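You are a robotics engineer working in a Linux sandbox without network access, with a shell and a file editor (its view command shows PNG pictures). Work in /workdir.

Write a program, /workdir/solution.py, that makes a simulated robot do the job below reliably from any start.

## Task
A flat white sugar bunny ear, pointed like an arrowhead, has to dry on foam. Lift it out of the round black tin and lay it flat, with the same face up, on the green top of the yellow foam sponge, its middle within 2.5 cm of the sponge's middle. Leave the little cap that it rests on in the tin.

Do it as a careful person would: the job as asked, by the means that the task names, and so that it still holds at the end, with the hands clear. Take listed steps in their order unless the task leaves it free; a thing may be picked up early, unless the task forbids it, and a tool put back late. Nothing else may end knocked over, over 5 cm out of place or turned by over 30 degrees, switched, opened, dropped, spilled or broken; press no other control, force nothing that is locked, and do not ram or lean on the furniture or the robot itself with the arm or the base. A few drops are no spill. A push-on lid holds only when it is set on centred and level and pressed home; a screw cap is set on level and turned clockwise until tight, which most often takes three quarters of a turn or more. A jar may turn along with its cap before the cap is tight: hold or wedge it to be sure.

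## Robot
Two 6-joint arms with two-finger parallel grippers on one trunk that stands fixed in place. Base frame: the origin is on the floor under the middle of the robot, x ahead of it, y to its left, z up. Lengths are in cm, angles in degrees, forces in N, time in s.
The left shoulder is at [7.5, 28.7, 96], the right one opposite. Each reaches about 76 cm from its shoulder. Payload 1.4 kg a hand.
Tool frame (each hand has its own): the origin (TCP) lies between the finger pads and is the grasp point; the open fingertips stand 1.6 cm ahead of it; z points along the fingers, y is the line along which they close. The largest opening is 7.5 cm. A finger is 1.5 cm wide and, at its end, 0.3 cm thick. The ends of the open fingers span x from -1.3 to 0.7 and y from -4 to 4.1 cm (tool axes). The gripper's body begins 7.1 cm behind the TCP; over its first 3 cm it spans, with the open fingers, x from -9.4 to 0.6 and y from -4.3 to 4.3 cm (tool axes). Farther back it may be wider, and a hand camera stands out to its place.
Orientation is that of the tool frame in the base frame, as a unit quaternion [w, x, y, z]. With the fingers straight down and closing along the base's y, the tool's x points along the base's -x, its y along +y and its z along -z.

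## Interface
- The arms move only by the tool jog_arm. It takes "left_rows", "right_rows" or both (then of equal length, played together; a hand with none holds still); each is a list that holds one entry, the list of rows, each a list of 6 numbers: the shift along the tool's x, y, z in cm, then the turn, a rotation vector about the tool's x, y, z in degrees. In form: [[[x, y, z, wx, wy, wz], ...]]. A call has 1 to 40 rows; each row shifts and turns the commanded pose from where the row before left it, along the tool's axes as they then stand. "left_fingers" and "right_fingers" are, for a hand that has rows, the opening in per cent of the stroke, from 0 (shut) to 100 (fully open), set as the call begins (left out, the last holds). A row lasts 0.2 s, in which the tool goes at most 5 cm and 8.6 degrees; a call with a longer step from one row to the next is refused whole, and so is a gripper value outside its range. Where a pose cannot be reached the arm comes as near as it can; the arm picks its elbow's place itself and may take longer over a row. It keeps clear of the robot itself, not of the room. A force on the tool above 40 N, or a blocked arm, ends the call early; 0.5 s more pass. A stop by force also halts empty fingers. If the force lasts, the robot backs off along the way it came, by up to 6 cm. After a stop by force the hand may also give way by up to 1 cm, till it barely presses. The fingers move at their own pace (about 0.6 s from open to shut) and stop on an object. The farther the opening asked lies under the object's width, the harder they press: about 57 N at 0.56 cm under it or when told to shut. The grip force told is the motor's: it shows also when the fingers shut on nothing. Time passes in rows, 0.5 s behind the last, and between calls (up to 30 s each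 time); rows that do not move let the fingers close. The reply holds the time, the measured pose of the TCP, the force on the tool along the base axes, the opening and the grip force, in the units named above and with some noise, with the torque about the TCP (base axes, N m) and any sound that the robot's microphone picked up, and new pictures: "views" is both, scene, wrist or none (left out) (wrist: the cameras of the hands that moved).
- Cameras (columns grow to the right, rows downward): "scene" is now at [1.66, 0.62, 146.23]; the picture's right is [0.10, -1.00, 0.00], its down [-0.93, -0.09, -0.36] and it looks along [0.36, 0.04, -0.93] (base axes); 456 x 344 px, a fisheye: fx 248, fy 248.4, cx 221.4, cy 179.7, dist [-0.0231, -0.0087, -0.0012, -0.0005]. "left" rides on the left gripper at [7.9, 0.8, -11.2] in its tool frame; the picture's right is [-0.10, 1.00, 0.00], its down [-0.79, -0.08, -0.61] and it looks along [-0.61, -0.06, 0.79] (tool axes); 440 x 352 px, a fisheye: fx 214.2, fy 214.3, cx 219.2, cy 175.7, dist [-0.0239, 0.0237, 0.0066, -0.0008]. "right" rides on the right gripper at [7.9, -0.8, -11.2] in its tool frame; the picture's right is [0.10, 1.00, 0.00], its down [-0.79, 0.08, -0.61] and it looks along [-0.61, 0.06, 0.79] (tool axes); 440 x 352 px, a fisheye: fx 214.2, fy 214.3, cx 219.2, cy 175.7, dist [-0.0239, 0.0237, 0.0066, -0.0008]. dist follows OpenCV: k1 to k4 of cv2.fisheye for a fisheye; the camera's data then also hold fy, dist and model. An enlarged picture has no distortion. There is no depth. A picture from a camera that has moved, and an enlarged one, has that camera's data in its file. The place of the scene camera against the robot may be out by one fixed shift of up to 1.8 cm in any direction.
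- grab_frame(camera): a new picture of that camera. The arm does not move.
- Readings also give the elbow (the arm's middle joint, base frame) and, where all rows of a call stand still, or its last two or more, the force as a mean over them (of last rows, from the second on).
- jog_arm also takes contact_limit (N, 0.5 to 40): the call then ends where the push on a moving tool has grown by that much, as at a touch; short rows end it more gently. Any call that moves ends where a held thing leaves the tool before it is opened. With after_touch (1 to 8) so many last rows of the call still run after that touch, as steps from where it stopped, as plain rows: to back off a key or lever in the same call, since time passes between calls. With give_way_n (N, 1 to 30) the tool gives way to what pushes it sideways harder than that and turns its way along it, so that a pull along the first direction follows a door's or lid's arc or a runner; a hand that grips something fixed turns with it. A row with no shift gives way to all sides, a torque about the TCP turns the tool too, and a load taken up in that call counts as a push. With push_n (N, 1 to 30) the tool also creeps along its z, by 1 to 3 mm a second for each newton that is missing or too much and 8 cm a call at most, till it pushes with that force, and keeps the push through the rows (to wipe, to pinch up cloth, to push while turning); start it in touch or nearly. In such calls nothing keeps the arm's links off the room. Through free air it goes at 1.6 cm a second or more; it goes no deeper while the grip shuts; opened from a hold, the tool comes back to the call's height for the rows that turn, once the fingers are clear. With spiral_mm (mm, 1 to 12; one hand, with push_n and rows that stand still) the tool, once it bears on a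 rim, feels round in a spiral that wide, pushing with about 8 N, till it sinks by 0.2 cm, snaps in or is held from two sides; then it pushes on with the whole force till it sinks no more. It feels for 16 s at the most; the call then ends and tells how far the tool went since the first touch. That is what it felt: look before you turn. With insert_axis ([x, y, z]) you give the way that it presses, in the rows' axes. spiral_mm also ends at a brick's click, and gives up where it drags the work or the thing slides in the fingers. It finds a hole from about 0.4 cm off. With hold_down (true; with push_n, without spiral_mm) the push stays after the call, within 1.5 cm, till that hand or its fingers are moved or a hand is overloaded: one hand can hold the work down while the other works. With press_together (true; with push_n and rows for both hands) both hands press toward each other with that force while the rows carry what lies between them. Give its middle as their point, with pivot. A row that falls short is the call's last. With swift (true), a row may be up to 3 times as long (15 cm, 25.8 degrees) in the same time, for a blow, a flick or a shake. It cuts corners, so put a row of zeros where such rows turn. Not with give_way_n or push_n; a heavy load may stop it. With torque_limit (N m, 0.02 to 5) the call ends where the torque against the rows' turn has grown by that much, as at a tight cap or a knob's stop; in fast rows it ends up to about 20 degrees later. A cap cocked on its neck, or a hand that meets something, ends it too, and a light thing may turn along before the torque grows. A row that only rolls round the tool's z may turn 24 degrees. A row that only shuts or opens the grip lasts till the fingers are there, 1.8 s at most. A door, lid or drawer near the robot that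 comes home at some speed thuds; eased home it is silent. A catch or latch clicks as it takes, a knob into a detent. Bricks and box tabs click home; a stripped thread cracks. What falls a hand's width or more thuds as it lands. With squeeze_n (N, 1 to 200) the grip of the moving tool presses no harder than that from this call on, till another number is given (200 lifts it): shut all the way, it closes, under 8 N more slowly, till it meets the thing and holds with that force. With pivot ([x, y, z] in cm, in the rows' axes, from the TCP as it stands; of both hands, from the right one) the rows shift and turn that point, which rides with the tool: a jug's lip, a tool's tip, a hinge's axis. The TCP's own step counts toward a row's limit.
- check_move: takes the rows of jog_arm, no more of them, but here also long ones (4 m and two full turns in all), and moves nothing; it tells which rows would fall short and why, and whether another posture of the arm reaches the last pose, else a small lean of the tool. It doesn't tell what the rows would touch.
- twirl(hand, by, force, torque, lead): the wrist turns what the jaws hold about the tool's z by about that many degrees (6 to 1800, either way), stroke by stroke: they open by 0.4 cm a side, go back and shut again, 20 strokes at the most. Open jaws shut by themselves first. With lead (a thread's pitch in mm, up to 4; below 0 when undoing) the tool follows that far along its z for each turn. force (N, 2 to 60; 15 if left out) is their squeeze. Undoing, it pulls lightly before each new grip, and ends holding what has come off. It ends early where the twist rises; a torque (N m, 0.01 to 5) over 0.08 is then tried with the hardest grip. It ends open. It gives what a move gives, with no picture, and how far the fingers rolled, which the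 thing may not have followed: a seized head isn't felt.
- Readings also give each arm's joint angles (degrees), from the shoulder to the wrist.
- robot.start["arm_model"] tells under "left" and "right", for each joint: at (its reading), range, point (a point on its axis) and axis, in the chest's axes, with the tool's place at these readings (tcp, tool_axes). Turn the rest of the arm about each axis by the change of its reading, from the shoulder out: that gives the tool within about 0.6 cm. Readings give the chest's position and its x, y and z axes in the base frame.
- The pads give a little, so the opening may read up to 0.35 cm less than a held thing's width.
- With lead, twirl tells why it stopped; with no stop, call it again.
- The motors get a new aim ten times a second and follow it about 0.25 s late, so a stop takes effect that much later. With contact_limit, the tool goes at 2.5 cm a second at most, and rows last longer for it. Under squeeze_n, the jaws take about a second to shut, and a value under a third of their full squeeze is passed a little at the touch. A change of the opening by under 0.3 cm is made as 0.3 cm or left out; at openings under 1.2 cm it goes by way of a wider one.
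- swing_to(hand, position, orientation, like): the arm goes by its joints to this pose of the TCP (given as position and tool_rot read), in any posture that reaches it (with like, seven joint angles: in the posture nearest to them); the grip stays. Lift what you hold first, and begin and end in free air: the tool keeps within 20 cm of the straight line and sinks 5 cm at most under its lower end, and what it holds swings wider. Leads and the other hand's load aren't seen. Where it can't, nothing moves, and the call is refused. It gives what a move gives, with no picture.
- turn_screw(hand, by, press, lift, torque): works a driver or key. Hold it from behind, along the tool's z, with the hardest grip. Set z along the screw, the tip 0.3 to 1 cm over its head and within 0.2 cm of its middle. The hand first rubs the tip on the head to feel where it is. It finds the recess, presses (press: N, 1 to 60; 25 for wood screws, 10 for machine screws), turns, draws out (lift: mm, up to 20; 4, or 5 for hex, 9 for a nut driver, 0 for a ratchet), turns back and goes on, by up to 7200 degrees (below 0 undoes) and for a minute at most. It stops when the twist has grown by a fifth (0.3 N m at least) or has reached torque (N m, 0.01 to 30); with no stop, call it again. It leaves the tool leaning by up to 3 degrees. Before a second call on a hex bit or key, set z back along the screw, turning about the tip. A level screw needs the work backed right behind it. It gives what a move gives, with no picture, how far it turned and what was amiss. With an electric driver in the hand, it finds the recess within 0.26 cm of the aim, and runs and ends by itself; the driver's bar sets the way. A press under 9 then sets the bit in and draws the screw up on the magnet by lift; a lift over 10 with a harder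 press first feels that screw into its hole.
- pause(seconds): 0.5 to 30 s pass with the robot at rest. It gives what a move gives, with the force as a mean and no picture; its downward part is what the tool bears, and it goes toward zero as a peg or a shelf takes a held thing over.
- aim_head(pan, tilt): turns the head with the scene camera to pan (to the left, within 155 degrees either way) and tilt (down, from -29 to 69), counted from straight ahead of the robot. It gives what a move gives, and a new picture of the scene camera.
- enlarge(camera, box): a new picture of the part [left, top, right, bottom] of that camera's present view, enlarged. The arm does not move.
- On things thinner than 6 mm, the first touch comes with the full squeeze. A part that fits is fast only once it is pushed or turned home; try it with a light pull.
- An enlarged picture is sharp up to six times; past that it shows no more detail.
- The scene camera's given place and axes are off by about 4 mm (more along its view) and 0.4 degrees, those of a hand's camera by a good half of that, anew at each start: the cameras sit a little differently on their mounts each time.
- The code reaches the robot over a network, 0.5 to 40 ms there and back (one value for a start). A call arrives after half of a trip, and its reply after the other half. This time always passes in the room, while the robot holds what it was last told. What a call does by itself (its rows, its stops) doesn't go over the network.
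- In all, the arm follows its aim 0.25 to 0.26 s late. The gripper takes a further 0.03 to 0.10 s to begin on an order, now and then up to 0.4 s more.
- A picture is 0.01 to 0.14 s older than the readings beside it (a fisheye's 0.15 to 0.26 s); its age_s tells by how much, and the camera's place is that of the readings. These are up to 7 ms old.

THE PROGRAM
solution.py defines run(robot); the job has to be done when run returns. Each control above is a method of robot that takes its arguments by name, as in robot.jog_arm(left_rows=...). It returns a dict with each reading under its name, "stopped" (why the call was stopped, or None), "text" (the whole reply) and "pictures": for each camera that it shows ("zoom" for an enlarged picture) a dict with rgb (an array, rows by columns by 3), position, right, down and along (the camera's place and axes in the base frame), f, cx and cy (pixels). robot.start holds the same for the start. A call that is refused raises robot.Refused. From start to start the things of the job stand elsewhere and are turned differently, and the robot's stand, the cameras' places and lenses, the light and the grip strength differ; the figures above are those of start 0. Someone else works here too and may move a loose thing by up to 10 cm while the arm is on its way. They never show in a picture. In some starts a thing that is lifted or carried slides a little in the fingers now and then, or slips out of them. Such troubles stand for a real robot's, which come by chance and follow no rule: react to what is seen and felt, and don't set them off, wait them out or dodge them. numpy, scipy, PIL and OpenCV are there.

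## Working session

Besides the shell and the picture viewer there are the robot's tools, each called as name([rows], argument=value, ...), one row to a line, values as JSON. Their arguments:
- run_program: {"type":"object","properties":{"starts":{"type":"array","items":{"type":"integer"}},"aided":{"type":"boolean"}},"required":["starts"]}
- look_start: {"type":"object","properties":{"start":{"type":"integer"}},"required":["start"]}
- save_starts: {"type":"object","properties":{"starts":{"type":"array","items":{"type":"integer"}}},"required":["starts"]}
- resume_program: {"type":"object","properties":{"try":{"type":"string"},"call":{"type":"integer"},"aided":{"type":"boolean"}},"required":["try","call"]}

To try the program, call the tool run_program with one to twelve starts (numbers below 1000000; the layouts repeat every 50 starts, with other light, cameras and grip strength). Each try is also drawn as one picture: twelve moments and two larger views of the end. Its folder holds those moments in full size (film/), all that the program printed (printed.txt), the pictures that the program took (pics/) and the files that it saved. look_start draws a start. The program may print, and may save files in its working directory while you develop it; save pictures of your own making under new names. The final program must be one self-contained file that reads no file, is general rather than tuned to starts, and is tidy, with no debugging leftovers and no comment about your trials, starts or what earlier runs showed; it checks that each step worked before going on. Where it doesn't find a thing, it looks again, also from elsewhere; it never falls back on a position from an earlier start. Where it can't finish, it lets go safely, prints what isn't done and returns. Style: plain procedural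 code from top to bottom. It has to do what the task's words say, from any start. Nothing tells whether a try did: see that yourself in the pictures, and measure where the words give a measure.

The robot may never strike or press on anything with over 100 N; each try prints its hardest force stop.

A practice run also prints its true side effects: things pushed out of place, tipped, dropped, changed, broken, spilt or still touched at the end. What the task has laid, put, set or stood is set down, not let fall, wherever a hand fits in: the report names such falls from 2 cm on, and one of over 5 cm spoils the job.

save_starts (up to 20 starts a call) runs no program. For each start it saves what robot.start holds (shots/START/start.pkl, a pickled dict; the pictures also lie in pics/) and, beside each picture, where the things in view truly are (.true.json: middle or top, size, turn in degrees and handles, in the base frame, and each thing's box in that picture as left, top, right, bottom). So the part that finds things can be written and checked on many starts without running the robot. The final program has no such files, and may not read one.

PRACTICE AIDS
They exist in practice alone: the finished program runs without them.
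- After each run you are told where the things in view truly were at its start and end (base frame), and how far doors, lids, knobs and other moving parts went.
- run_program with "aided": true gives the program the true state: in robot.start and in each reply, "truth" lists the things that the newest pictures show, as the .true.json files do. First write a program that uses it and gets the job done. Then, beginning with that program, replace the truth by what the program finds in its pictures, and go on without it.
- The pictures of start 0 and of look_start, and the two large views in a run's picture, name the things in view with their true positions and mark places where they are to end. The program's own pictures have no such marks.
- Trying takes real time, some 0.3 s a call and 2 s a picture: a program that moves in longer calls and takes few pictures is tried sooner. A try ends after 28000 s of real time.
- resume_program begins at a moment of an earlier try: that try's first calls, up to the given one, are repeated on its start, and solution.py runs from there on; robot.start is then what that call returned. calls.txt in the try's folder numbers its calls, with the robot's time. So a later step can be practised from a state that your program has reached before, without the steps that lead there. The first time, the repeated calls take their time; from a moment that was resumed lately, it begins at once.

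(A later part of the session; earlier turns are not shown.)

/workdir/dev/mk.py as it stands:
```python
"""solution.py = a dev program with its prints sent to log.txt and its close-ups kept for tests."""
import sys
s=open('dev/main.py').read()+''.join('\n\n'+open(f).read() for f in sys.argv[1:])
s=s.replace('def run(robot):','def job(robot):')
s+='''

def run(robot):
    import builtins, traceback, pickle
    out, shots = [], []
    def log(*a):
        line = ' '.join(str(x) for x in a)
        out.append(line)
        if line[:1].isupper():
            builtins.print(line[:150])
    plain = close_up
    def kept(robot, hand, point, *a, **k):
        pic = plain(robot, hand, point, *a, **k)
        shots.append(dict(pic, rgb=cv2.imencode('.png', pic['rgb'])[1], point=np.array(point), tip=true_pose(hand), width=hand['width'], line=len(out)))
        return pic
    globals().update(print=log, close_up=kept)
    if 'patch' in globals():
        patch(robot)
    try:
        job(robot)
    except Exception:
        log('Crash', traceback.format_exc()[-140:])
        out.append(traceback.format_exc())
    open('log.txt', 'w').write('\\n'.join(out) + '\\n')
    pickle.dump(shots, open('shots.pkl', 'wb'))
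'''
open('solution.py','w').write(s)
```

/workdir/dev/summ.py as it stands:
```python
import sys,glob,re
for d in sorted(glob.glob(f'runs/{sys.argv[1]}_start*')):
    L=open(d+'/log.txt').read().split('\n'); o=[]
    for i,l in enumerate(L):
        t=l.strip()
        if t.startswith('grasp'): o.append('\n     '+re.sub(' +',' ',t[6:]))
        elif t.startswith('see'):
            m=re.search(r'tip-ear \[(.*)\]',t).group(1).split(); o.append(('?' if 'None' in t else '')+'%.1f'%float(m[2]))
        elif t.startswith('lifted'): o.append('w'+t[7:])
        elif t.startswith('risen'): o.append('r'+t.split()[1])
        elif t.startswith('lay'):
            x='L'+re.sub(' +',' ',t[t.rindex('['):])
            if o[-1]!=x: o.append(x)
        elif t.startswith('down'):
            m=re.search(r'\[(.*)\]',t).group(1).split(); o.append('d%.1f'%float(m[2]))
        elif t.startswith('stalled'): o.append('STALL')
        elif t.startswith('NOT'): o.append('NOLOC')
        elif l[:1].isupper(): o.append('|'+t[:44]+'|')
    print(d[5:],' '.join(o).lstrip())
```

```bash
cd /workdir && python dev/summ.py 036; echo; grep -v located runs/036_start54/log.txt | cut -c1-170 | tail -90
```

```text
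036_start10 right 1.56 [90. 22.5 0. ] slack 6.3 0.8 -0.0 -0.5 -0.9 w3.39 r3.39 |Dropped at 0.15 [49.01 -4.54 86.82]| 
     right 9.02 [15. 22.5 0. ] slack 6.1 ?1.4 ?0.3 ?0.1 ?0.1 ?0.1 ?0.0 w2.06 r2.06 7.0 4.5 2.3 -1.8 -2.0 -0.7 -0.7 L[-24.15 26. ] d1.7 d0.9 d0.3 |Done: the ear lies on the sponge, 0.2 cm fro|
036_start12 NOLOC 
     right 3.63 [90. 25. 0.] slack 8.4 0.8 -0.1 -0.6 -0.8 w3.39 r3.39 |Dropped at 0.74 [50.47 17.16 87.32]| 
     left 4.14 [0. 0. 0.] slack 1.7 ?1.4 ?1.0 ?0.7 ?0.5 ?0.1 ?0.1 ?0.1 ?0.1 w2.07 r2.07 7.5 4.3 2.3 0.8 -0.3 -0.7 -0.7 L[49.54 53. ] L[49.54 50. ] d1.9 d0.8 d0.3 |Done: the ear lies on the sponge, 0.1 cm fro|
036_start16 right 0.64 [90. 17.5 0. ] slack 11.9 0.8 -0.2 -0.8 -0.8 w3.38 r3.38 |Dropped at 0.84 [38.18  3.47 87.06]| 
     right 0.47 [180. 10. 0.] slack 6.0 1.4 1.1 0.6 -0.0 -0.0 w2.05 r2.05 L[45.38 11. ] d1.7 d0.9 d0.1 |Done: the ear lies on the sponge, 0.1 cm fro|
036_start21 right 1.1 [90. 20. 0.] slack 11.6 1.1 -0.1 -0.6 -0.8 w3.4 r3.4 |Dropped at 0.04 [ 47.8  -12.5   86.85]| 
     right 8.68 [165. -2.5 0. ] slack 12.5 ?1.4 ?0.3 ?0.2 ?0.2 ?0.1 ?0.1 w2.05 r2.05 7.5 4.4 2.4 0.8 -0.2 -0.8 -1.4 L[-25.43 26. ] d1.6 d0.9 d0.3 |Done: the ear lies on the sponge, 0.1 cm fro|
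036_start27 NOLOC 
     left 2.5 [270. 22.5 5. ] slack 1.9 0.5 0.4 0.4 0.4 0.2 -0.5 -0.7 -0.8 w3.38 r3.38 |Dropped at 0.57 [49.43  6.92 86.31]| 
     right 36.87 [ 45. -10. 0.] slack 2.2 ?1.8 ?0.8 ?0.5 ?0.5 ?0.5 ?0.4 w2.13 r2.13 |The right hand stopped early: stopped in row| ?1.5 ?0.6 ?0.1 ?0.1 w3.23 r3.23 |The right hand stopped early: stopped in row| 
     right 34.39 [294. 35. 0.] slack 6.9 1.3 0.3 0.1 0.1 |The fingers did not close on the ear alone.| 
     right 5.17 [ 0. 20. 0.] slack 4.0 1.5 0.4 0.1 0.1 0.1 ?0.1 w2.01 r2.01 L[42.11 32. ] d1.4 d0.8 d0.8 d-0.3 |Done: the ear lies on the sponge, 0.5 cm fro|
036_start4 right 2.64 [90. 22.5 0. ] slack 2.3 0.6 0.4 -0.6 -0.9 w3.43 r3.43 |Dropped at 0.14 [ 54.67 -13.63  87.07]| 
     right 4.22 [180. 5. 0.] slack 2.9 |The ear is not where it was seen.| 
     right 9.11 [270. 0. 0.] slack 3.7 ?1.4 ?0.5 ?0.0 ?-0.0 w3.4 r3.4 7.2 4.7 2.5 0.8 -0.3 -0.7 -0.7 L[-31.09 38. ] L[-31.09 35. ] d1.5 d1.1 d0.6 d0.2 |Done: the ear lies on the sponge, 0.2 cm fro|
036_start54 right 2.77 [90. 22.5 0. ] slack 2.2 1.0 0.1 -0.7 -1.0 w3.42 r3.42 |Dropped at 0.37 [57.47 -7.85 87.18]| 
     right 19.66 [-15. 35. 0.] slack 4.4 ?1.3 ?0.3 ?-0.0 ?-0.1 |The fingers did not close on the ear alone.| 
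     right 13.51 [286. 20. 0.] slack 1.9 1.2 1.1 ?0.7 ?-0.1 ?-0.2 |The fingers did not close on the ear alone.| 
     right 26.42 [15. 30. 0.] slack 3.7 ?1.3 ?0.3 ?0.0 ?0.0 ?0.0 ?-0.0 w2.05 r2.05 |The right hand stopped early: stopped in row| 
     right 34.88 [ 45. -20. 0.] slack 1.0 ?1.9 ?1.9 ?1.2 ?0.7 ?0.8 ?0.6 ?0.6 ?0.6 w2.14 r2.14 |The right hand stopped early: stopped in row| 
     left 2.74 [ 0. 20. 0.] slack 2.7 1.3 0.5 0.2 0.1 0.2 0.1 w2.05 r2.05 L[-29.86 35. ] d1.7 d0.8 d0.3 |Done: the ear lies on the sponge, 0.1 cm fro|
036_start77 NOLOC NOLOC 
     right 1.66 [90. 20. 0.] slack 7.4 1.0 0.1 -0.1 -0.1 -0.1 -0.6 -0.6 w3.38 r3.38 |Dropped at 0.5 [50.52  5.52 85.52]| NOLOC 1.6 ?0.6 ?0.4 ?0.4 ?0.4 ?0.4 w2.08 r2.03 ?7.5 |The pink face does not show on the other sid| L[42.41 32. ] d2.0 d1.3 d0.0 NOLOC 
     left 0.89 [ 0. 15. 0.] slack 6.4 ?1.4 ?0.3 ?-0.1 ?-0.2 w2.11 r2.11 8.0 4.7 2.6 0.9 -0.3 -0.7 -0.8 L[42.32 32. ] d1.9 d0.6 d0.5 d0.2 NOLOC |Done: the ear lies on the sponge, 0.4 cm fro|

      see [ 56.94 -17.54  79.66   7.6   -0.    -0.04] 0.42 w 4.74 tip-ear [-0.08  0.04  1.1 ]
      see None 0 w 4.74 tip-ear [0.03 0.03 0.68]
      see None 0 w 4.74 tip-ear [-0.09  0.02 -0.06]
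      see None 0 w 0.0 tip-ear [-0.08  0.01 -0.17]
The fingers did not close on the ear alone.
      tin score 0.55 0.2
      cap area 8.1 r 1.77 [ 56.28 -17.17  77.5 ]
      ear scores [0.38 0.42 0.43 1.   1.   0.  ]
   scene tin [ 56.6  -17.24  83.5 ] sponge [59.25 -0.58 79.2   0.49] ear [ 63.43 -16.22  76.4    6.11   0.     0.  ] None
   plan [59.25 -0.58 79.2   0.49] [  inf 26.89]
   approach 89.0 [ 63.27 -16.14  76.63   6.13   0.03   0.  ] 1.0
      pink 0.0
   grasp right 26.42 [15. 30.  0.] slack 3.7
   approach 88.0 [ 63.46 -16.35  76.41   6.12   0.03   0.  ] 1.0
      pink 0.0
   approach 82.4 [ 63.54 -16.27  76.28   6.12   0.04   0.03] 1.0
      pink 0.0
   approach 79.4 [ 63.44 -16.19  76.35   6.11   0.06   0.05] 1.0
      pink 0.0
      see None 0 w 3.58 tip-ear [-0.38  0.09  1.3 ]
      see None 0 w 3.58 tip-ear [-0.42  0.07  0.35]
      see None 0 w 3.58 tip-ear [-0.39  0.09  0.04]
      see None 0 w 3.58 tip-ear [-0.38  0.07  0.03]
      see None 0 w 3.58 tip-ear [-0.36  0.08  0.01]
      see None 0 w 2.05 tip-ear [-0.09  0.07 -0.  ]
   lifted 2.05
   risen 2.05 [ 62.57 -16.37  85.94]
The right hand stopped early: stopped in row 9 (right hand): the held thing left the tool; the commanded pose is now the measured one
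       ['t: 168.2', "right joints allow a turn about the tool's z of: [110.0, -120.0]", 'heard: thud', 'stopped in row 9 (right hand): the held thing left the tool; the c
      tin score 0.56 0.2
      cap area 8.1 r 1.77 [ 56.28 -17.17  77.5 ]
      ear scores [0.38 0.42 0.32 1.   1.   0.  ]
   scene tin [ 56.6  -17.24  83.5 ] sponge [59.26 -0.59 79.2   0.49] ear [ 62.36 -22.88  76.4    7.61   0.     0.  ] None
   plan [59.26 -0.59 79.2   0.49] [inf inf]
   plan [46.64 -0.32 76.  ] [  inf 32.25]
   approach 89.0 [ 62.13 -22.83  76.48   7.59   0.     0.  ] 1.0
      pink 0.01
   grasp right 34.88 [ 45. -20.   0.] slack 1.0
   approach 88.0 [ 62.37 -22.93  76.45   7.59   0.     0.  ] 1.0
      pink 0.01
   approach 82.4 [ 62.36 -23.06  76.27   7.58   0.    -0.  ] 0.9
      pink 0.01
   approach 79.4 [ 62.36 -22.9   76.32   7.59   0.    -0.01] 0.89
      pink 0.01
      see None 0 w 4.13 tip-ear [ 0.58 -0.71  1.9 ]
      see None 0 w 4.13 tip-ear [ 0.6  -0.83  1.86]
      see None 0 w 4.13 tip-ear [ 0.44 -0.87  1.24]
      see None 0 w 4.13 tip-ear [ 0.29 -0.95  0.7 ]
      see None 0 w 4.13 tip-ear [ 0.56 -0.87  0.78]
      see None 0 w 4.16 tip-ear [ 0.58 -0.88  0.63]
      see None 0 w 4.16 tip-ear [ 0.54 -0.87  0.62]
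      see None 0 w 2.14 tip-ear [ 0.56 -1.    0.63]
   lifted 2.14
   risen 2.14 [ 59.9  -24.43  85.92]
The right hand stopped early: stopped in row 7 (right hand): the held thing left the tool; the commanded pose is now the measured one
       ['t: 232.7', "right joints allow a turn about the tool's z of: [110.0, -130.0]", 'heard: thud', 'stopped in row 7 (right hand): the held thing left the tool; the c
      tin score 0.57 0.21
      cap area 8.1 r 1.73 [ 56.34 -17.15  77.5 ]
      ear scores [0.38 0.58 0.53 0.5  0.99 1.  ]
   scene tin [ 56.6  -17.24  83.5 ] sponge [59.26 -0.59 79.2   0.49] ear [57.32 16.71 76.    4.95  0.    0.  ] None
   plan [59.26 -0.59 79.2   0.49] [2.76  inf]
   approach 89.0 [57.37 16.56 75.83  4.93  0.    0.  ] 1.0
      pink 0.24
   grasp left 2.74 [ 0. 20.  0.] slack 2.7
   approach 88.0 [57.32 16.78 76.11  4.94  0.    0.  ] 1.0
      pink 0.31
   approach 82.0 [57.3  16.79 76.17  4.93  0.    0.  ] 1.0
      pink 0.36
   approach 79.0 [57.33 16.67 75.91  4.94  0.01  0.  ] 1.0
      pink 0.36
      see [57.32 16.71 76.03  4.94  0.01  0.  ] 1.0 w 3.49 tip-ear [0.03 0.64 1.31]
      see [57.32 16.69 75.99  4.94  0.01 -0.  ] 1.0 w 3.49 tip-ear [-0.06  0.68  0.49]
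      see [57.33 16.69 76.01  4.94  0.01  0.  ] 1.0 w 3.49 tip-ear [-0.02  0.67  0.16]
      see [57.32 16.73 76.01  4.94  0.01  0.  ] 1.0 w 3.49 tip-ear [-0.01  0.65  0.15]
      see [57.3  16.71 75.98  4.94  0.01 -0.  ] 1.0 w 3.49 tip-ear [-0.01  0.66  0.17]
      see [56.95 16.57 75.98  5.01  0.01  0.  ] 1.0 w 2.05 tip-ear [-0.2   0.7   0.11]
   lifted 2.05
   risen 2.05 [54.68 17.88 86.94]
   lay 2.22 [59.26 -0.59 79.2 ] [-29.86  35.  ]
      sponge [59.27 -0.37 79.2   0.49] w 2.05
   lay 2.21 [59.26 -0.59 79.2 ] [-29.86  35.  ]
      sponge [59.26 -0.36 79.2   0.49] w 2.05
      down [0.11 0.06 1.72] 2.05
      down [-0.01  0.07  0.8 ] 2.05
      down [-0.02  0.02  0.3 ] 2.05
      tin score 0.57 0.2
      cap area 8.1 r 1.75 [ 56.36 -17.12  77.5 ]
      ear scores [0.39 1.   0.33 0.67 1.   0.  ]
   scene tin [ 56.6  -17.24  83.5 ] sponge [59.27 -0.58 79.2   0.49] ear [59.34 -0.66 79.2   5.78  0.    0.  ] None
Done: the ear lies on the sponge, 0.1 cm from its middle.
```

```bash
cd /workdir && cp dev/main.py dev/main_v6.py && python dev/mk.py
```

```text
(no output)
```

run_program(starts=[200,201,202,203,204,205,206,207,208,209,210,211])

```text
start 200: the program ran to its end; ended at 68 s after 49 calls; force stops 0; side effects: none; picture: runs/037_start200/film.png
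truly, at the start (base frame, cm): sponge middle [48.7, 18.1, 77.6]; cake tin middle [51.0, -15.0, 79.7], turned -90.0 degrees
truly, at the end (base frame, cm): sugar bunny ear middle [48.4, 17.8, 79.4], turned -39.0 degrees; sponge middle [48.7, 18.1, 77.6]
truly, parts that move: golden syrup bottle flip lid turns from 0 (shut) to 150 (open) degrees: -0 at the start, -0 to -0 on the way, -0 at the end
Done: the ear lies on the sponge, 0.2 cm from its middle.

start 201: the program ran to its end; ended at 69 s after 49 calls; force stops 0; side effects: none; picture: runs/037_start201/film.png
truly, at the start (base frame, cm): sugar bunny ear middle [46.0, -14.2, 77.7], turned 0.0 degrees; sponge middle [47.8, 19.2, 77.6]; cake tin middle [46.0, -14.2, 79.7], turned -90.0 degrees; lid middle [46.0, -14.2, 76.9], turned -90.0 degrees; tub lid middle [66.5, 9.3, 76.4], turned -90.0 degrees
truly, at the end (base frame, cm): sugar bunny ear middle [47.5, 19.2, 79.4], turned -38.0 degrees; sponge middle [47.5, 19.3, 77.6]; cake tin middle [46.0, -14.2, 79.7], turned -90.0 degrees; lid middle [45.7, -14.2, 76.9], turned -90.0 degrees
truly, parts that move: golden syrup bottle flip lid turns from 0 (shut) to 150 (open) degrees: -0 at the start, -0 to -0 on the way, -0 at the end
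Done: the ear lies on the sponge, 0.2 cm from its middle.

start 202: the program ran to its end; ended at 71 s after 50 calls; force stops 0; side effects: none; picture: runs/037_start202/film.png
truly, at the start (base frame, cm): sugar bunny ear middle [38.6, -7.0, 77.7], turned 0.0 degrees; sponge middle [40.8, 19.5, 77.6]; cake tin middle [38.6, -7.0, 79.7], turned -90.0 degrees; lid middle [38.6, -7.0, 76.9], turned -90.0 degrees; tub lid middle [59.1, 16.5, 76.4], turned -90.0 degrees; ramekin middle [55.1, -4.5, 78.3], turned -90.0 degrees
truly, at the end (base frame, cm): sugar bunny ear middle [40.7, 19.5, 79.4], turned 69.0 degrees; sponge middle [40.8, 19.5, 77.6]
truly, parts that move: golden syrup bottle flip lid turns from 0 (shut) to 150 (open) degrees: -0 at the start, -0 to -0 on the way, -0 at the end
Done: the ear lies on the sponge, 0.1 cm from its middle.

start 203: the program ran to its end; ended at 67 s after 49 calls; force stops 0; side effects: none; picture: runs/037_start203/film.png
truly, at the start (base frame, cm): sugar bunny ear middle [51.0, -16.9, 77.7], turned 0.0 degrees; sponge middle [51.3, 2.6, 77.6]; cake tin middle [51.0, -16.9, 79.7], turned -90.0 degrees
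truly, at the end (base frame, cm): sugar bunny ear middle [51.2, 2.6, 79.4], turned -56.0 degrees; sponge middle [51.3, 2.6, 77.6]; cake tin middle [51.0, -16.9, 79.7], turned -90.0 degrees; lid middle [50.5, -16.9, 76.9], turned -91.0 degrees
truly, parts that move: golden syrup bottle flip lid turns from 0 (shut) to 150 (open) degrees: -0 at the start, -0 to -0 on the way, -0 at the end
Done: the ear lies on the sponge, 0.1 cm from its middle.

start 204: the program ran to its end; ended at 65 s after 50 calls; force stops 0; side effects: none; picture: runs/037_start204/film.png
truly, at the start (base frame, cm): sponge middle [58.5, 0.0, 77.6]; cake tin middle [56.0, -16.9, 79.7], turned -90.0 degrees
truly, at the end (base frame, cm): sugar bunny ear middle [58.5, -0.1, 79.4], turned -60.0 degrees; sponge middle [58.5, 0.0, 77.6]
truly, parts that move: golden syrup bottle flip lid turns from 0 (shut) to 150 (open) degrees: -0 at the start, -0 to -0 on the way, -0 at the end
Done: the ear lies on the sponge, 0.3 cm from its middle.

start 205: the program ran to its end; ended at 71 s after 55 calls; force stops 0; side effects: none; picture: runs/037_start205/film.png
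truly, at the start (base frame, cm): sugar bunny ear middle [55.5, -12.0, 77.7], turned 0.0 degrees; sponge middle [50.3, 22.9, 77.6]
truly, at the end (base frame, cm): sugar bunny ear middle [50.1, 22.9, 79.4], turned -37.0 degrees; sponge middle [50.3, 22.8, 77.6]
truly, parts that move: golden syrup bottle flip lid turns from 0 (shut) to 150 (open) degrees: -0 at the start, -0 to -0 on the way, -0 at the end
Done: the ear lies on the sponge, 0.1 cm from its middle.

start 206: the program ran to its end; ended at 164 s after 114 calls; force stops 0; side effects: none; picture: runs/037_start206/film.png
truly, at the start (base frame, cm): sugar bunny ear middle [56.0, -14.0, 77.7], turned 0.0 degrees; sponge middle [57.0, 14.3, 77.6]; cake tin middle [56.0, -14.0, 79.7], turned -90.0 degrees
truly, at the end (base frame, cm): sugar bunny ear middle [56.6, 14.3, 79.4], turned 62.0 degrees; sponge middle [57.0, 14.3, 77.6]
truly, parts that move: golden syrup bottle flip lid turns from 0 (shut) to 150 (open) degrees: -0 at the start, -0 to -0 on the way, -0 at the end; turntable platter turns from 0 (shut) to 360 (open) degrees: 0 at the start, 0 to 0 on the way, 0 at the end
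The right hand stopped early: stopped in row 5 (right hand): the held thing left the tool; the commanded pose is now the measured one
Done: the ear lies on the sponge, 0.2 cm from its middle.

start 207: the program ran to its end; ended at 75 s after 55 calls; force stops 0; side effects: none; picture: runs/037_start207/film.png
truly, at the start (base frame, cm): sugar bunny ear middle [51.0, -12.9, 77.7], turned 0.0 degrees; sponge middle [59.5, 20.4, 77.6]; cake tin middle [51.0, -12.9, 79.7], turned -90.0 degrees; lid middle [51.0, -12.9, 76.9], turned -90.0 degrees
truly, at the end (base frame, cm): sugar bunny ear middle [59.4, 20.3, 79.4], turned 80.0 degrees; sponge middle [59.5, 20.4, 77.6]
truly, parts that move: golden syrup bottle flip lid turns from 0 (shut) to 150 (open) degrees: -0 at the start, -0 to -0 on the way, -0 at the end
Done: the ear lies on the sponge, 0.2 cm from its middle.

start 208: the program ran to its end; ended at 65 s after 49 calls; force stops 0; side effects: none; picture: runs/037_start208/film.png
truly, at the start (base frame, cm): sugar bunny ear middle [51.0, -2.5, 77.7], turned 0.0 degrees; sponge middle [53.5, 23.0, 77.6]; cake tin middle [51.0, -2.5, 79.7], turned -90.0 degrees; lid middle [51.0, -2.5, 76.9], turned -90.0 degrees; tub lid middle [71.5, 21.0, 76.4], turned -90.0 degrees
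truly, at the end (base frame, cm): sugar bunny ear middle [53.2, 22.9, 79.4], turned 82.0 degrees; sponge middle [53.5, 23.0, 77.6]
truly, parts that move: golden syrup bottle flip lid turns from 0 (shut) to 150 (open) degrees: -0 at the start, -0 to -0 on the way, -0 at the end
Done: the ear lies on the sponge, 0.1 cm from its middle.

start 209: the program ran to its end; ended at 75 s after 51 calls; force stops 0; side effects: none; picture: runs/037_start209/film.png
truly, at the start (base frame, cm): sugar bunny ear middle [46.4, -7.0, 77.7], turned 0.0 degrees; sponge middle [45.7, 27.3, 77.6]; tub lid middle [66.9, 16.5, 76.4], turned -90.0 degrees; cake tin middle [46.4, -7.0, 79.7], turned -90.0 degrees; lid middle [46.4, -7.0, 76.9], turned -90.0 degrees
truly, at the end (base frame, cm): sugar bunny ear middle [45.6, 27.2, 79.4], turned 88.0 degrees; sponge middle [45.7, 27.3, 77.6]
truly, parts that move: golden syrup bottle flip lid turns from 0 (shut) to 150 (open) degrees: -0 at the start, -0 to -0 on the way, -0 at the end
Done: the ear lies on the sponge, 0.1 cm from its middle.

start 210: the program ran to its end; ended at 67 s after 48 calls; force stops 0; side effects: none; picture: runs/037_start210/film.png
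truly, at the start (base frame, cm): sugar bunny ear middle [51.0, -12.1, 77.7], turned 0.0 degrees; sponge middle [47.8, 10.8, 77.6]; cake tin middle [51.0, -12.1, 79.7], turned -90.0 degrees; lid middle [51.0, -12.1, 76.9], turned -90.0 degrees
truly, at the end (base frame, cm): sugar bunny ear middle [47.4, 10.6, 79.4], turned -46.0 degrees; sponge middle [47.8, 10.8, 77.6]
truly, parts that move: golden syrup bottle flip lid turns from 0 (shut) to 150 (open) degrees: -0 at the start, -0 to -0 on the way, -0 at the end
Done: the ear lies on the sponge, 0.2 cm from its middle.

start 211: the program ran to its end; ended at 69 s after 49 calls; force stops 0; side effects: none; picture: runs/037_start211/film.png
truly, at the start (base frame, cm): sugar bunny ear middle [41.8, -7.0, 77.7], turned 0.0 degrees; sponge middle [50.9, 24.8, 77.6]; cake tin middle [41.8, -7.0, 79.7], turned -90.0 degrees; lid middle [41.8, -7.0, 76.9], turned -90.0 degrees; tub lid middle [62.3, 16.5, 76.4], turned -90.0 degrees; ramekin middle [58.3, -4.5, 78.3], turned -90.0 degrees
truly, at the end (base frame, cm): sugar bunny ear middle [50.7, 24.7, 79.4], turned 82.0 degrees; sponge middle [50.9, 24.8, 77.6]
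truly, parts that move: golden syrup bottle flip lid turns from 0 (shut) to 150 (open) degrees: -0 at the start, -0 to -0 on the way, -0 at the end
Done: the ear lies on the sponge, 0.0 cm from its middle.
```

```bash
cd /workdir && python dev/summ.py 037; grep -v located runs/037_start206/log.txt | cut -c1-200 | head -70
```

```text
037_start200 right 2.17 [90. 22.5 0. ] slack 7.2 1.0 -0.2 -0.6 -0.9 w3.41 r3.41 L[49.27 38. ] L[49.27 41. ] d2.1 d0.8 d0.0 |Done: the ear lies on the sponge, 0.2 cm fro|
037_start201 NOLOC 
     right 2.71 [90. 25. 0.] slack 9.7 0.9 -0.2 -0.5 -0.8 w3.42 r3.42 L[49.85 44. ] d1.9 d1.4 d0.2 |Done: the ear lies on the sponge, 0.2 cm fro|
037_start202 left 0.77 [270. 20. 0.] slack 6.9 1.2 -0.1 -0.7 -1.0 w3.4 r3.4 L[-16.17 20. ] d1.7 d1.0 d0.5 d0.3 |Done: the ear lies on the sponge, 0.1 cm fro|
037_start203 right 1.18 [90. 20. 0.] slack 7.5 0.8 -0.1 -0.7 -0.8 w3.4 r3.42 L[34.73 29. ] d1.6 d1.0 d0.5 |Done: the ear lies on the sponge, 0.1 cm fro|
037_start204 right 2.89 [90. 25. 0.] slack 2.2 0.8 0.2 -1.1 -1.0 w3.41 r3.41 L[30.64 32. ] d1.9 d0.9 d0.6 d0.4 |Done: the ear lies on the sponge, 0.3 cm fro|
037_start205 right 5.67 [90. 22.5 -5. ] slack 3.0 1.0 0.5 0.1 0.0 -0.3 -0.8 -0.8 w3.38 r3.42 L[49.71 56. ] d1.7 d1.5 d0.1 |Done: the ear lies on the sponge, 0.1 cm fro|
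037_start206 right 4.3 [90. 22.5 -5. ] slack 3.7 0.8 -0.2 -0.6 -0.8 w3.39 r3.3 L[41.16 50. ] |The right hand stopped early: stopped in row| 
     right 5.87 [180. 10. 0.] slack 2.9 ?1.2 ?0.5 ?0.1 ?0.1 ?0.0 ?0.0 w2.06 r2.06 7.8 4.9 3.0 0.8 0.5 -0.3 -0.7 ?-0.7 L[-17.37 26. ] d1.4 d1.1 d0.4 |Done: the ear lies on the sponge, 0.2 cm fro|
037_start207 left 9.25 [270. 30. 10.] slack 1.5 1.0 0.3 ?-0.6 ?-0.6 0.1 ?-0.8 ?-0.9 w3.34 r3.34 L[-11.32 32. ] d1.7 d0.8 d0.3 |Done: the ear lies on the sponge, 0.2 cm fro|
037_start208 left 1.83 [270. 20. 5.] slack 2.6 0.6 0.3 -0.8 -0.8 w3.39 r3.39 L[-8.54 20. ] d1.7 d1.0 d0.3 |Done: the ear lies on the sponge, 0.1 cm fro|
037_start209 left 1.79 [270. 20. 5.] slack 2.7 0.7 0.6 -0.1 -0.5 -0.8 w3.4 r3.4 L[-2.38 20. ] d1.6 d0.9 d0.4 |Done: the ear lies on the sponge, 0.1 cm fro|
037_start210 right 1.58 [90. 22.5 0. ] slack 6.4 0.8 0.0 -0.7 -0.8 w3.39 r3.39 L[42.73 29. ] d1.6 d0.4 |Done: the ear lies on the sponge, 0.2 cm fro|
037_start211 NOLOC 
     left 1.04 [270. 22.5 0. ] slack 6.1 0.7 -0.1 -0.6 -0.9 w3.41 r3.41 L[-8.04 23. ] d1.6 d0.8 d0.3 |Done: the ear lies on the sponge, 0.0 cm fro|
      tin score 0.48 0.2
      cap area 1.7 r 1.39 [ 55.04 -13.1   77.5 ]
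      ear scores [0.86 1.   0.44 1.   1.   0.  ]
   scene tin [ 55.4  -13.76  83.5 ] sponge [56.64 14.27 79.2   0.22] ear [ 55.64 -13.85  77.5    6.28   0.     0.  ] None
   plan [56.64 14.27 79.2   0.22] [18.82  3.79]
      tips right 0 68 [ 0.9  -0.05  1.42]
   approach 89.0 [ 55.68 -13.61  77.2    6.28   0.     0.  ] 1.0
      pink 0.32
   grasp right 4.3 [90.  22.5 -5. ] slack 3.7
   approach 88.0 [ 55.65 -13.92  77.54   6.29   0.     0.  ] 1.0
      pink 0.32
   approach 83.5 [ 55.61 -13.93  77.54   6.28   0.     0.  ] 1.0
      pink 0.32
   approach 80.5 [ 55.65 -13.85  77.47   6.28   0.     0.01] 1.0
      pink 0.33
      see [ 55.71 -14.01  77.48   6.27   0.     0.01] 1.0 w 4.8 tip-ear [-0.04 -0.35  0.76]
      see [ 55.71 -14.04  77.47   6.26   0.01   0.01] 1.0 w 4.8 tip-ear [-0.07 -0.38 -0.16]
      see [ 55.69 -14.03  77.49   6.26   0.01   0.01] 1.0 w 4.8 tip-ear [-0.01 -0.35 -0.58]
      see [ 55.47 -14.06  77.48   6.26   0.01   0.01] 1.0 w 3.39 tip-ear [ 0.09 -0.38 -0.83]
   lifted 3.39
   risen 3.3 [ 54.44 -14.66  85.87]
   lay 4.85 [56.64 14.27 79.2 ] [41.16 50.  ]
The right hand stopped early: stopped in row 5 (right hand): the held thing left the tool; the commanded pose is now the measured one
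       ['t: 42.3', "right joints allow a turn about the tool's z of: [160.0, -80.0]", 'stopped in row 5 (right hand): the held thing left the tool; the commanded pose is now the measured one'] [24.5, 
      tin score 0.46 0.21
      cap area 8.6 r 1.79 [ 55.11 -13.78  77.5 ]
      ear scores [0.36 0.5  0.4  1.   1.   0.  ]
   scene tin [ 55.4  -13.88  83.5 ] sponge [56.66 14.16 79.2   0.2 ] ear [ 53.15 -16.44  76.4    3.63   0.     0.  ] None
   plan [56.66 14.16 79.2   0.2 ] [34.27  6.  ]
   approach 89.0 [ 53.2  -16.26  76.21   3.65  -0.02   0.  ] 1.0
      pink 0.0
   grasp right 5.87 [180.  10.   0.] slack 2.9
   approach 88.0 [ 53.16 -16.41  76.42   3.65  -0.03  -0.  ] 1.0
      pink 0.0
   approach 82.4 [ 53.15 -16.52  76.29   3.65  -0.04   0.  ] 1.0
      pink 0.0
   approach 79.4 [ 53.22 -16.46  76.37   3.65  -0.06  -0.  ] 1.0
      pink 0.0
      tips left 0 68 [0.58 0.16 1.42]
      see None 0 w 3.45 tip-ear [-0.25  0.03  1.24]
      see None 0 w 3.45 tip-ear [0.11 0.06 0.52]
      see None 0 w 3.45 tip-ear [0.27 0.01 0.08]
      see None 0 w 3.45 tip-ear [0.23 0.03 0.1 ]
      see None 0 w 3.45 tip-ear [ 0.22 -0.01  0.04]
      see None 0 w 2.06 tip-ear [0.09 0.24 0.04]
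   lifted 2.06
   risen 2.06 [ 51.19 -16.7   86.72]
      see [ 47.95 -94.26   7.03   2.96   0.01  -0.04] 1.0 w 4.8 tip-ear [ 0.01 -0.81  7.82]
      see [ 47.96 -94.28   7.07   2.95   0.01  -0.04] 1.0 w 4.8 tip-ear [-0.44  0.37  4.9 ]
      see [ 48.01 -94.19   7.     2.95   0.02  -0.05] 1.0 w 4.8 tip-ear [-0.63  0.2   3.01]
      see [ 48.01 -94.11   7.03   2.96   0.03  -0.05] 1.0 w 4.8 tip-ear [ 0.31 -0.25  0.79]
      see [ 48.04 -94.16   7.02   2.96   0.03  -0.05] 1.0 w 4.8 tip-ear [ 0.02 -0.41  0.49]
      see [ 48.03 -94.11   7.05   2.96   0.03  -0.05] 0.96 w 4.8 tip-ear [ 0.09 -0.43 -0.3 ]
      see [ 48.03 -94.15   7.06   2.95   0.03  -0.05] 0.94 w 4.8 tip-ear [-0.01 -0.37 -0.67]
      see None 0 w 3.34 tip-ear [-0.14 -0.39 -0.69]
   lay 0.18 [56.66 14.16 79.2 ] [-17.37  26.  ]
      sponge [56.63 14.2  79.2   0.21] w 3.34
   lay 0.21 [56.66 14.16 79.2 ] [-17.37  26.  ]
      sponge [56.6  14.24 79.2   0.21] w 3.34
      down [0.05 0.06 1.42] 3.34
      down [0.03 0.04 1.07] 3.34
      down [-0.02  0.03  0.41] 3.34
      tin score 0.48 0.21
      cap area 8.6 r 1.79 [ 55.2  -13.77  77.5 ]
      ear scores [0.38 1.   1.   0.6  0.9  0.97]
   scene tin [ 55.4  -13.88  83.5 ] sponge [56.65 14.19 79.2   0.21] ear [56.48 14.27 79.2   7.38  0.    0.  ] None
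Done: the ear lies on the sponge, 0.2 cm from its middle.
```

View /workdir/runs/037_start206/film.png

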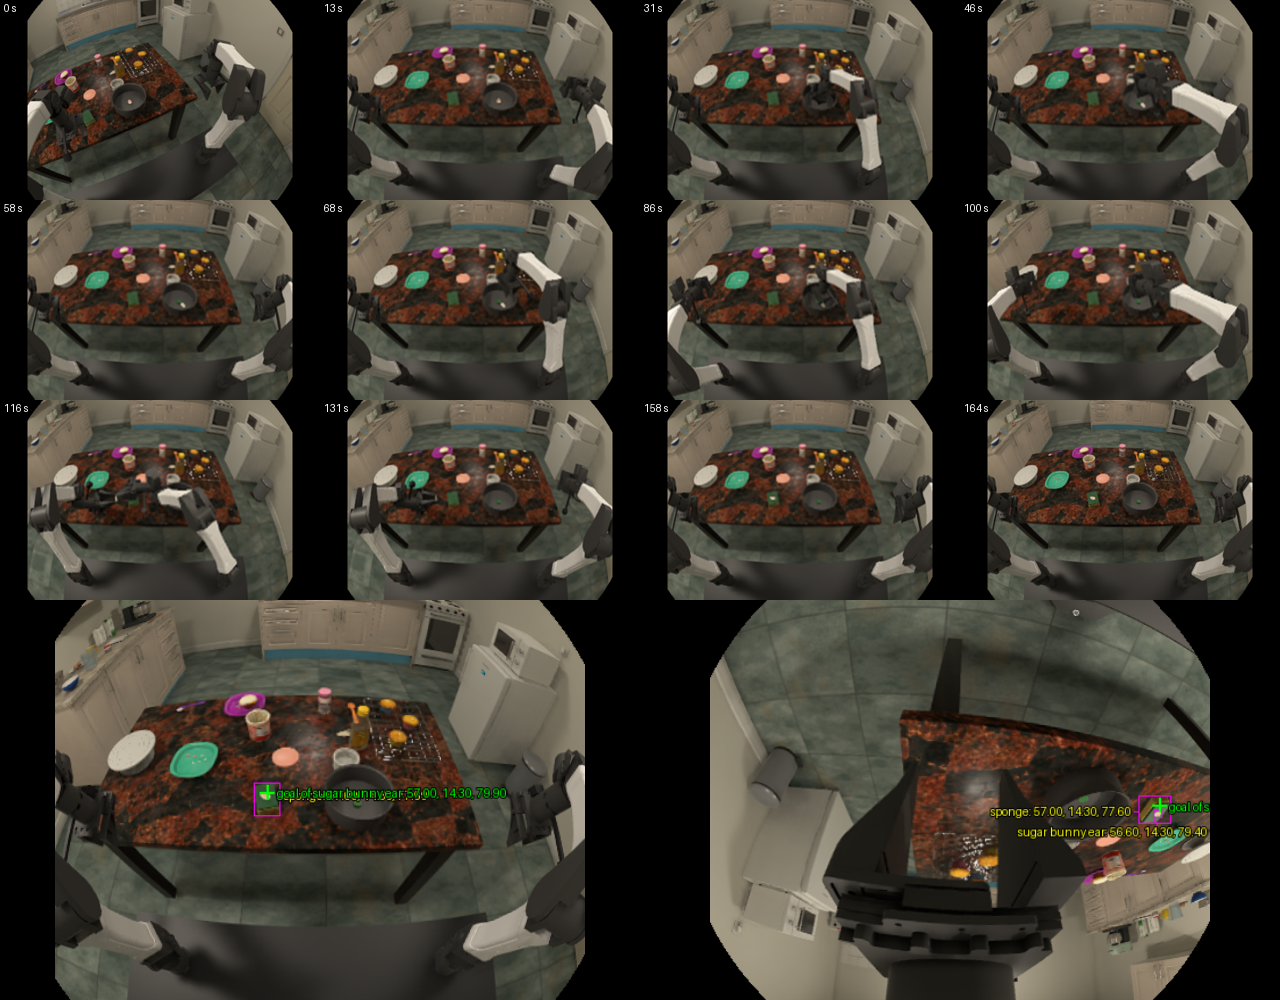

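run_program(starts=[212,213,214,215,216,217,218,219,220,221,222,223])

```text
start 212: the program ran to its end; ended at 68 s after 50 calls; force stops 0; side effects: none; picture: runs/038_start212/film.png
truly, at the start (base frame, cm): sugar bunny ear middle [50.4, -12.0, 77.7], turned 0.0 degrees; sponge middle [51.9, 22.1, 77.6]; cake tin middle [50.4, -12.0, 79.7], turned -90.0 degrees; lid middle [50.4, -12.0, 76.9], turned -90.0 degrees
truly, at the end (base frame, cm): sugar bunny ear middle [51.7, 22.0, 79.4], turned -43.0 degrees; sponge middle [51.8, 22.1, 77.6]
truly, parts that move: golden syrup bottle flip lid turns from 0 (shut) to 150 (open) degrees: -0 at the start, -0 to -0 on the way, -0 at the end
Done: the ear lies on the sponge, 0.0 cm from its middle.

start 213: the program ran to its end; ended at 72 s after 49 calls; force stops 0; side effects: none; picture: runs/038_start213/film.png
truly, at the start (base frame, cm): sugar bunny ear middle [51.0, -12.5, 77.7], turned 0.0 degrees; sponge middle [53.7, 3.6, 77.6]; cake tin middle [51.0, -12.5, 79.7], turned -90.0 degrees
truly, at the end (base frame, cm): sugar bunny ear middle [53.4, 3.5, 79.4], turned -38.0 degrees; sponge middle [53.6, 3.7, 77.6]
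truly, parts that move: golden syrup bottle flip lid turns from 0 (shut) to 150 (open) degrees: -0 at the start, -0 to -0 on the way, -0 at the end
Done: the ear lies on the sponge, 0.2 cm from its middle.

start 214: the program ran to its end; ended at 69 s after 48 calls; force stops 0; side effects: none; picture: runs/038_start214/film.png
truly, at the start (base frame, cm): sugar bunny ear middle [51.0, -7.6, 77.7], turned 0.0 degrees; sponge middle [52.4, 20.0, 77.6]; cake tin middle [51.0, -7.6, 79.7], turned -90.0 degrees
truly, at the end (base frame, cm): sugar bunny ear middle [52.4, 20.1, 79.4], turned -37.0 degrees; sponge middle [52.4, 20.0, 77.6]
truly, parts that move: golden syrup bottle flip lid turns from 0 (shut) to 150 (open) degrees: -0 at the start, -0 to -0 on the way, -0 at the end
Done: the ear lies on the sponge, 0.3 cm from its middle.

start 215: the program ran to its end; ended at 68 s after 49 calls; force stops 0; side effects: none; picture: runs/038_start215/film.png
truly, at the start (base frame, cm): sugar bunny ear middle [51.0, -23.6, 77.7], turned 0.0 degrees; sponge middle [55.3, 2.7, 77.6]; cake tin middle [51.0, -23.6, 79.7], turned -90.0 degrees; ramekin middle [67.5, -21.1, 78.3], turned -90.0 degrees
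truly, at the end (base frame, cm): sugar bunny ear middle [55.0, 2.6, 79.4], turned -55.0 degrees; sponge middle [55.1, 2.7, 77.6]; cake tin middle [51.0, -23.6, 79.7], turned -90.0 degrees; lid middle [50.5, -23.6, 76.9], turned -90.0 degrees
truly, parts that move: golden syrup bottle flip lid turns from 0 (shut) to 150 (open) degrees: -0 at the start, -0 to -0 on the way, -0 at the end
Done: the ear lies on the sponge, 0.1 cm from its middle.

start 216: the program ran to its end; ended at 77 s after 51 calls; force stops 0; side effects: none; picture: runs/038_start216/film.png
truly, at the start (base frame, cm): sugar bunny ear middle [46.0, -15.7, 77.7], turned 0.0 degrees; sponge middle [38.4, 2.1, 77.6]; cake tin middle [46.0, -15.7, 79.7], turned -90.0 degrees; lid middle [46.0, -15.7, 76.9], turned -90.0 degrees; ramekin middle [62.5, -13.2, 78.3], turned -90.0 degrees; golden syrup bottle flip lid middle [73.0, -18.7, 93.1], turned to -0.0 degrees (shut 0.0, open 150.0); golden syrup bottle middle [73.0, -18.7, 84.3], turned -70.0 degrees
truly, at the end (base frame, cm): sugar bunny ear middle [38.4, 1.7, 79.4], turned -44.0 degrees; sponge middle [38.5, 1.9, 77.6]; cake tin middle [46.0, -15.7, 79.7], turned -90.0 degrees; lid middle [45.4, -15.8, 76.9], turned -92.0 degrees
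truly, parts that move: golden syrup bottle flip lid turns from 0 (shut) to 150 (open) degrees: -0 at the start, -0 to -0 on the way, -0 at the end
Done: the ear lies on the sponge, 0.1 cm from its middle.

start 217: the program ran to its end; ended at 75 s after 55 calls; force stops 0; side effects: none; picture: runs/038_start217/film.png
truly, at the start (base frame, cm): sugar bunny ear middle [45.2, -7.0, 77.7], turned 0.0 degrees; sponge middle [50.4, 27.9, 77.6]; cake tin middle [45.2, -7.0, 79.7], turned -90.0 degrees; lid middle [45.2, -7.0, 76.9], turned -90.0 degrees; tub lid middle [65.7, 16.5, 76.4], turned -90.0 degrees
truly, at the end (base frame, cm): sugar bunny ear middle [50.0, 27.8, 79.4], turned 87.0 degrees; sponge middle [50.4, 27.9, 77.6]
truly, parts that move: golden syrup bottle flip lid turns from 0 (shut) to 150 (open) degrees: -0 at the start, -0 to -0 on the way, -0 at the end
Done: the ear lies on the sponge, 0.2 cm from its middle.

start 218: the program ran to its end; ended at 71 s after 49 calls; force stops 0; side effects: none; picture: runs/038_start218/film.png
truly, at the start (base frame, cm): sugar bunny ear middle [49.1, -12.0, 77.7], turned 0.0 degrees; sponge middle [43.0, 18.8, 77.6]; cake tin middle [49.1, -12.0, 79.7], turned -90.0 degrees; lid middle [49.1, -12.0, 76.9], turned -90.0 degrees; tub lid middle [69.6, 11.5, 76.4], turned -90.0 degrees
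truly, at the end (base frame, cm): sugar bunny ear middle [42.9, 18.7, 79.4], turned -37.0 degrees; sponge middle [43.0, 18.8, 77.6]
truly, parts that move: golden syrup bottle flip lid turns from 0 (shut) to 150 (open) degrees: -0 at the start, -0 to -0 on the way, -0 at the end
Done: the ear lies on the sponge, 0.1 cm from its middle.

start 219: the program ran to its end; ended at 73 s after 50 calls; force stops 0; side effects: none; picture: runs/038_start219/film.png
truly, at the start (base frame, cm): sugar bunny ear middle [51.0, -14.6, 77.7], turned 0.0 degrees; sponge middle [47.9, 21.7, 77.6]; cake tin middle [51.0, -14.6, 79.7], turned -90.0 degrees; lid middle [51.0, -14.6, 76.9], turned -90.0 degrees
truly, at the end (base frame, cm): sugar bunny ear middle [47.8, 21.6, 79.4], turned -25.0 degrees; sponge middle [47.8, 21.6, 77.6]
truly, parts that move: golden syrup bottle flip lid turns from 0 (shut) to 150 (open) degrees: -0 at the start, -0 to -0 on the way, -0 at the end
Done: the ear lies on the sponge, 0.3 cm from its middle.

start 220: the program ran to its end; ended at 70 s after 48 calls; force stops 0; side effects: none; picture: runs/038_start220/film.png
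truly, at the start (base frame, cm): sponge middle [54.7, 14.7, 77.6]
truly, at the end (base frame, cm): sugar bunny ear middle [54.7, 14.8, 79.4], turned -47.0 degrees; sponge middle [54.8, 14.8, 77.6]
truly, parts that move: golden syrup bottle flip lid turns from 0 (shut) to 150 (open) degrees: -0 at the start, -0 to -0 on the way, -0 at the end
Done: the ear lies on the sponge, 0.2 cm from its middle.

start 221: the program ran to its end; ended at 67 s after 49 calls; force stops 0; side effects: none; picture: runs/038_start221/film.png
truly, at the start (base frame, cm): sugar bunny ear middle [48.2, -17.0, 77.7], turned 0.0 degrees; sponge middle [48.5, 9.7, 77.6]; cake tin middle [48.2, -17.0, 79.7], turned -90.0 degrees
truly, at the end (base frame, cm): sugar bunny ear middle [48.3, 9.6, 79.4], turned -46.0 degrees; sponge middle [48.5, 9.7, 77.6]; cake tin middle [48.2, -17.0, 79.7], turned -90.0 degrees; lid middle [47.8, -17.0, 76.9], turned -91.0 degrees
truly, parts that move: golden syrup bottle flip lid turns from 0 (shut) to 150 (open) degrees: -0 at the start, -0 to -0 on the way, -0 at the end
Done: the ear lies on the sponge, 0.1 cm from its middle.

start 222: the program ran to its end; ended at 72 s after 51 calls; force stops 0; side effects: none; picture: runs/038_start222/film.png
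truly, at the start (base frame, cm): sugar bunny ear middle [51.0, -14.1, 77.7], turned 0.0 degrees; sponge middle [48.9, 14.8, 77.6]; cake tin middle [51.0, -14.1, 79.7], turned -90.0 degrees; lid middle [51.0, -14.1, 76.9], turned -90.0 degrees
truly, at the end (base frame, cm): sugar bunny ear middle [48.9, 15.0, 79.4], turned -42.0 degrees; sponge middle [48.9, 14.8, 77.6]
truly, parts that move: golden syrup bottle flip lid turns from 0 (shut) to 150 (open) degrees: -0 at the start, -0 to -0 on the way, -0 at the end
Done: the ear lies on the sponge, 0.3 cm from its middle.

start 223: the program ran to its end; ended at 71 s after 49 calls; force stops 0; side effects: none; picture: runs/038_start223/film.png
truly, at the start (base frame, cm): sugar bunny ear middle [51.0, -4.1, 77.7], turned 0.0 degrees; sponge middle [58.4, 12.4, 77.6]; cake tin middle [51.0, -4.1, 79.7], turned -90.0 degrees
truly, at the end (base frame, cm): sugar bunny ear middle [58.1, 12.4, 79.4], turned 71.0 degrees; sponge middle [58.4, 12.4, 77.6]
truly, parts that move: golden syrup bottle flip lid turns from 0 (shut) to 150 (open) degrees: -0 at the start, -0 to -0 on the way, -0 at the end
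Done: the ear lies on the sponge, 0.0 cm from its middle.
```

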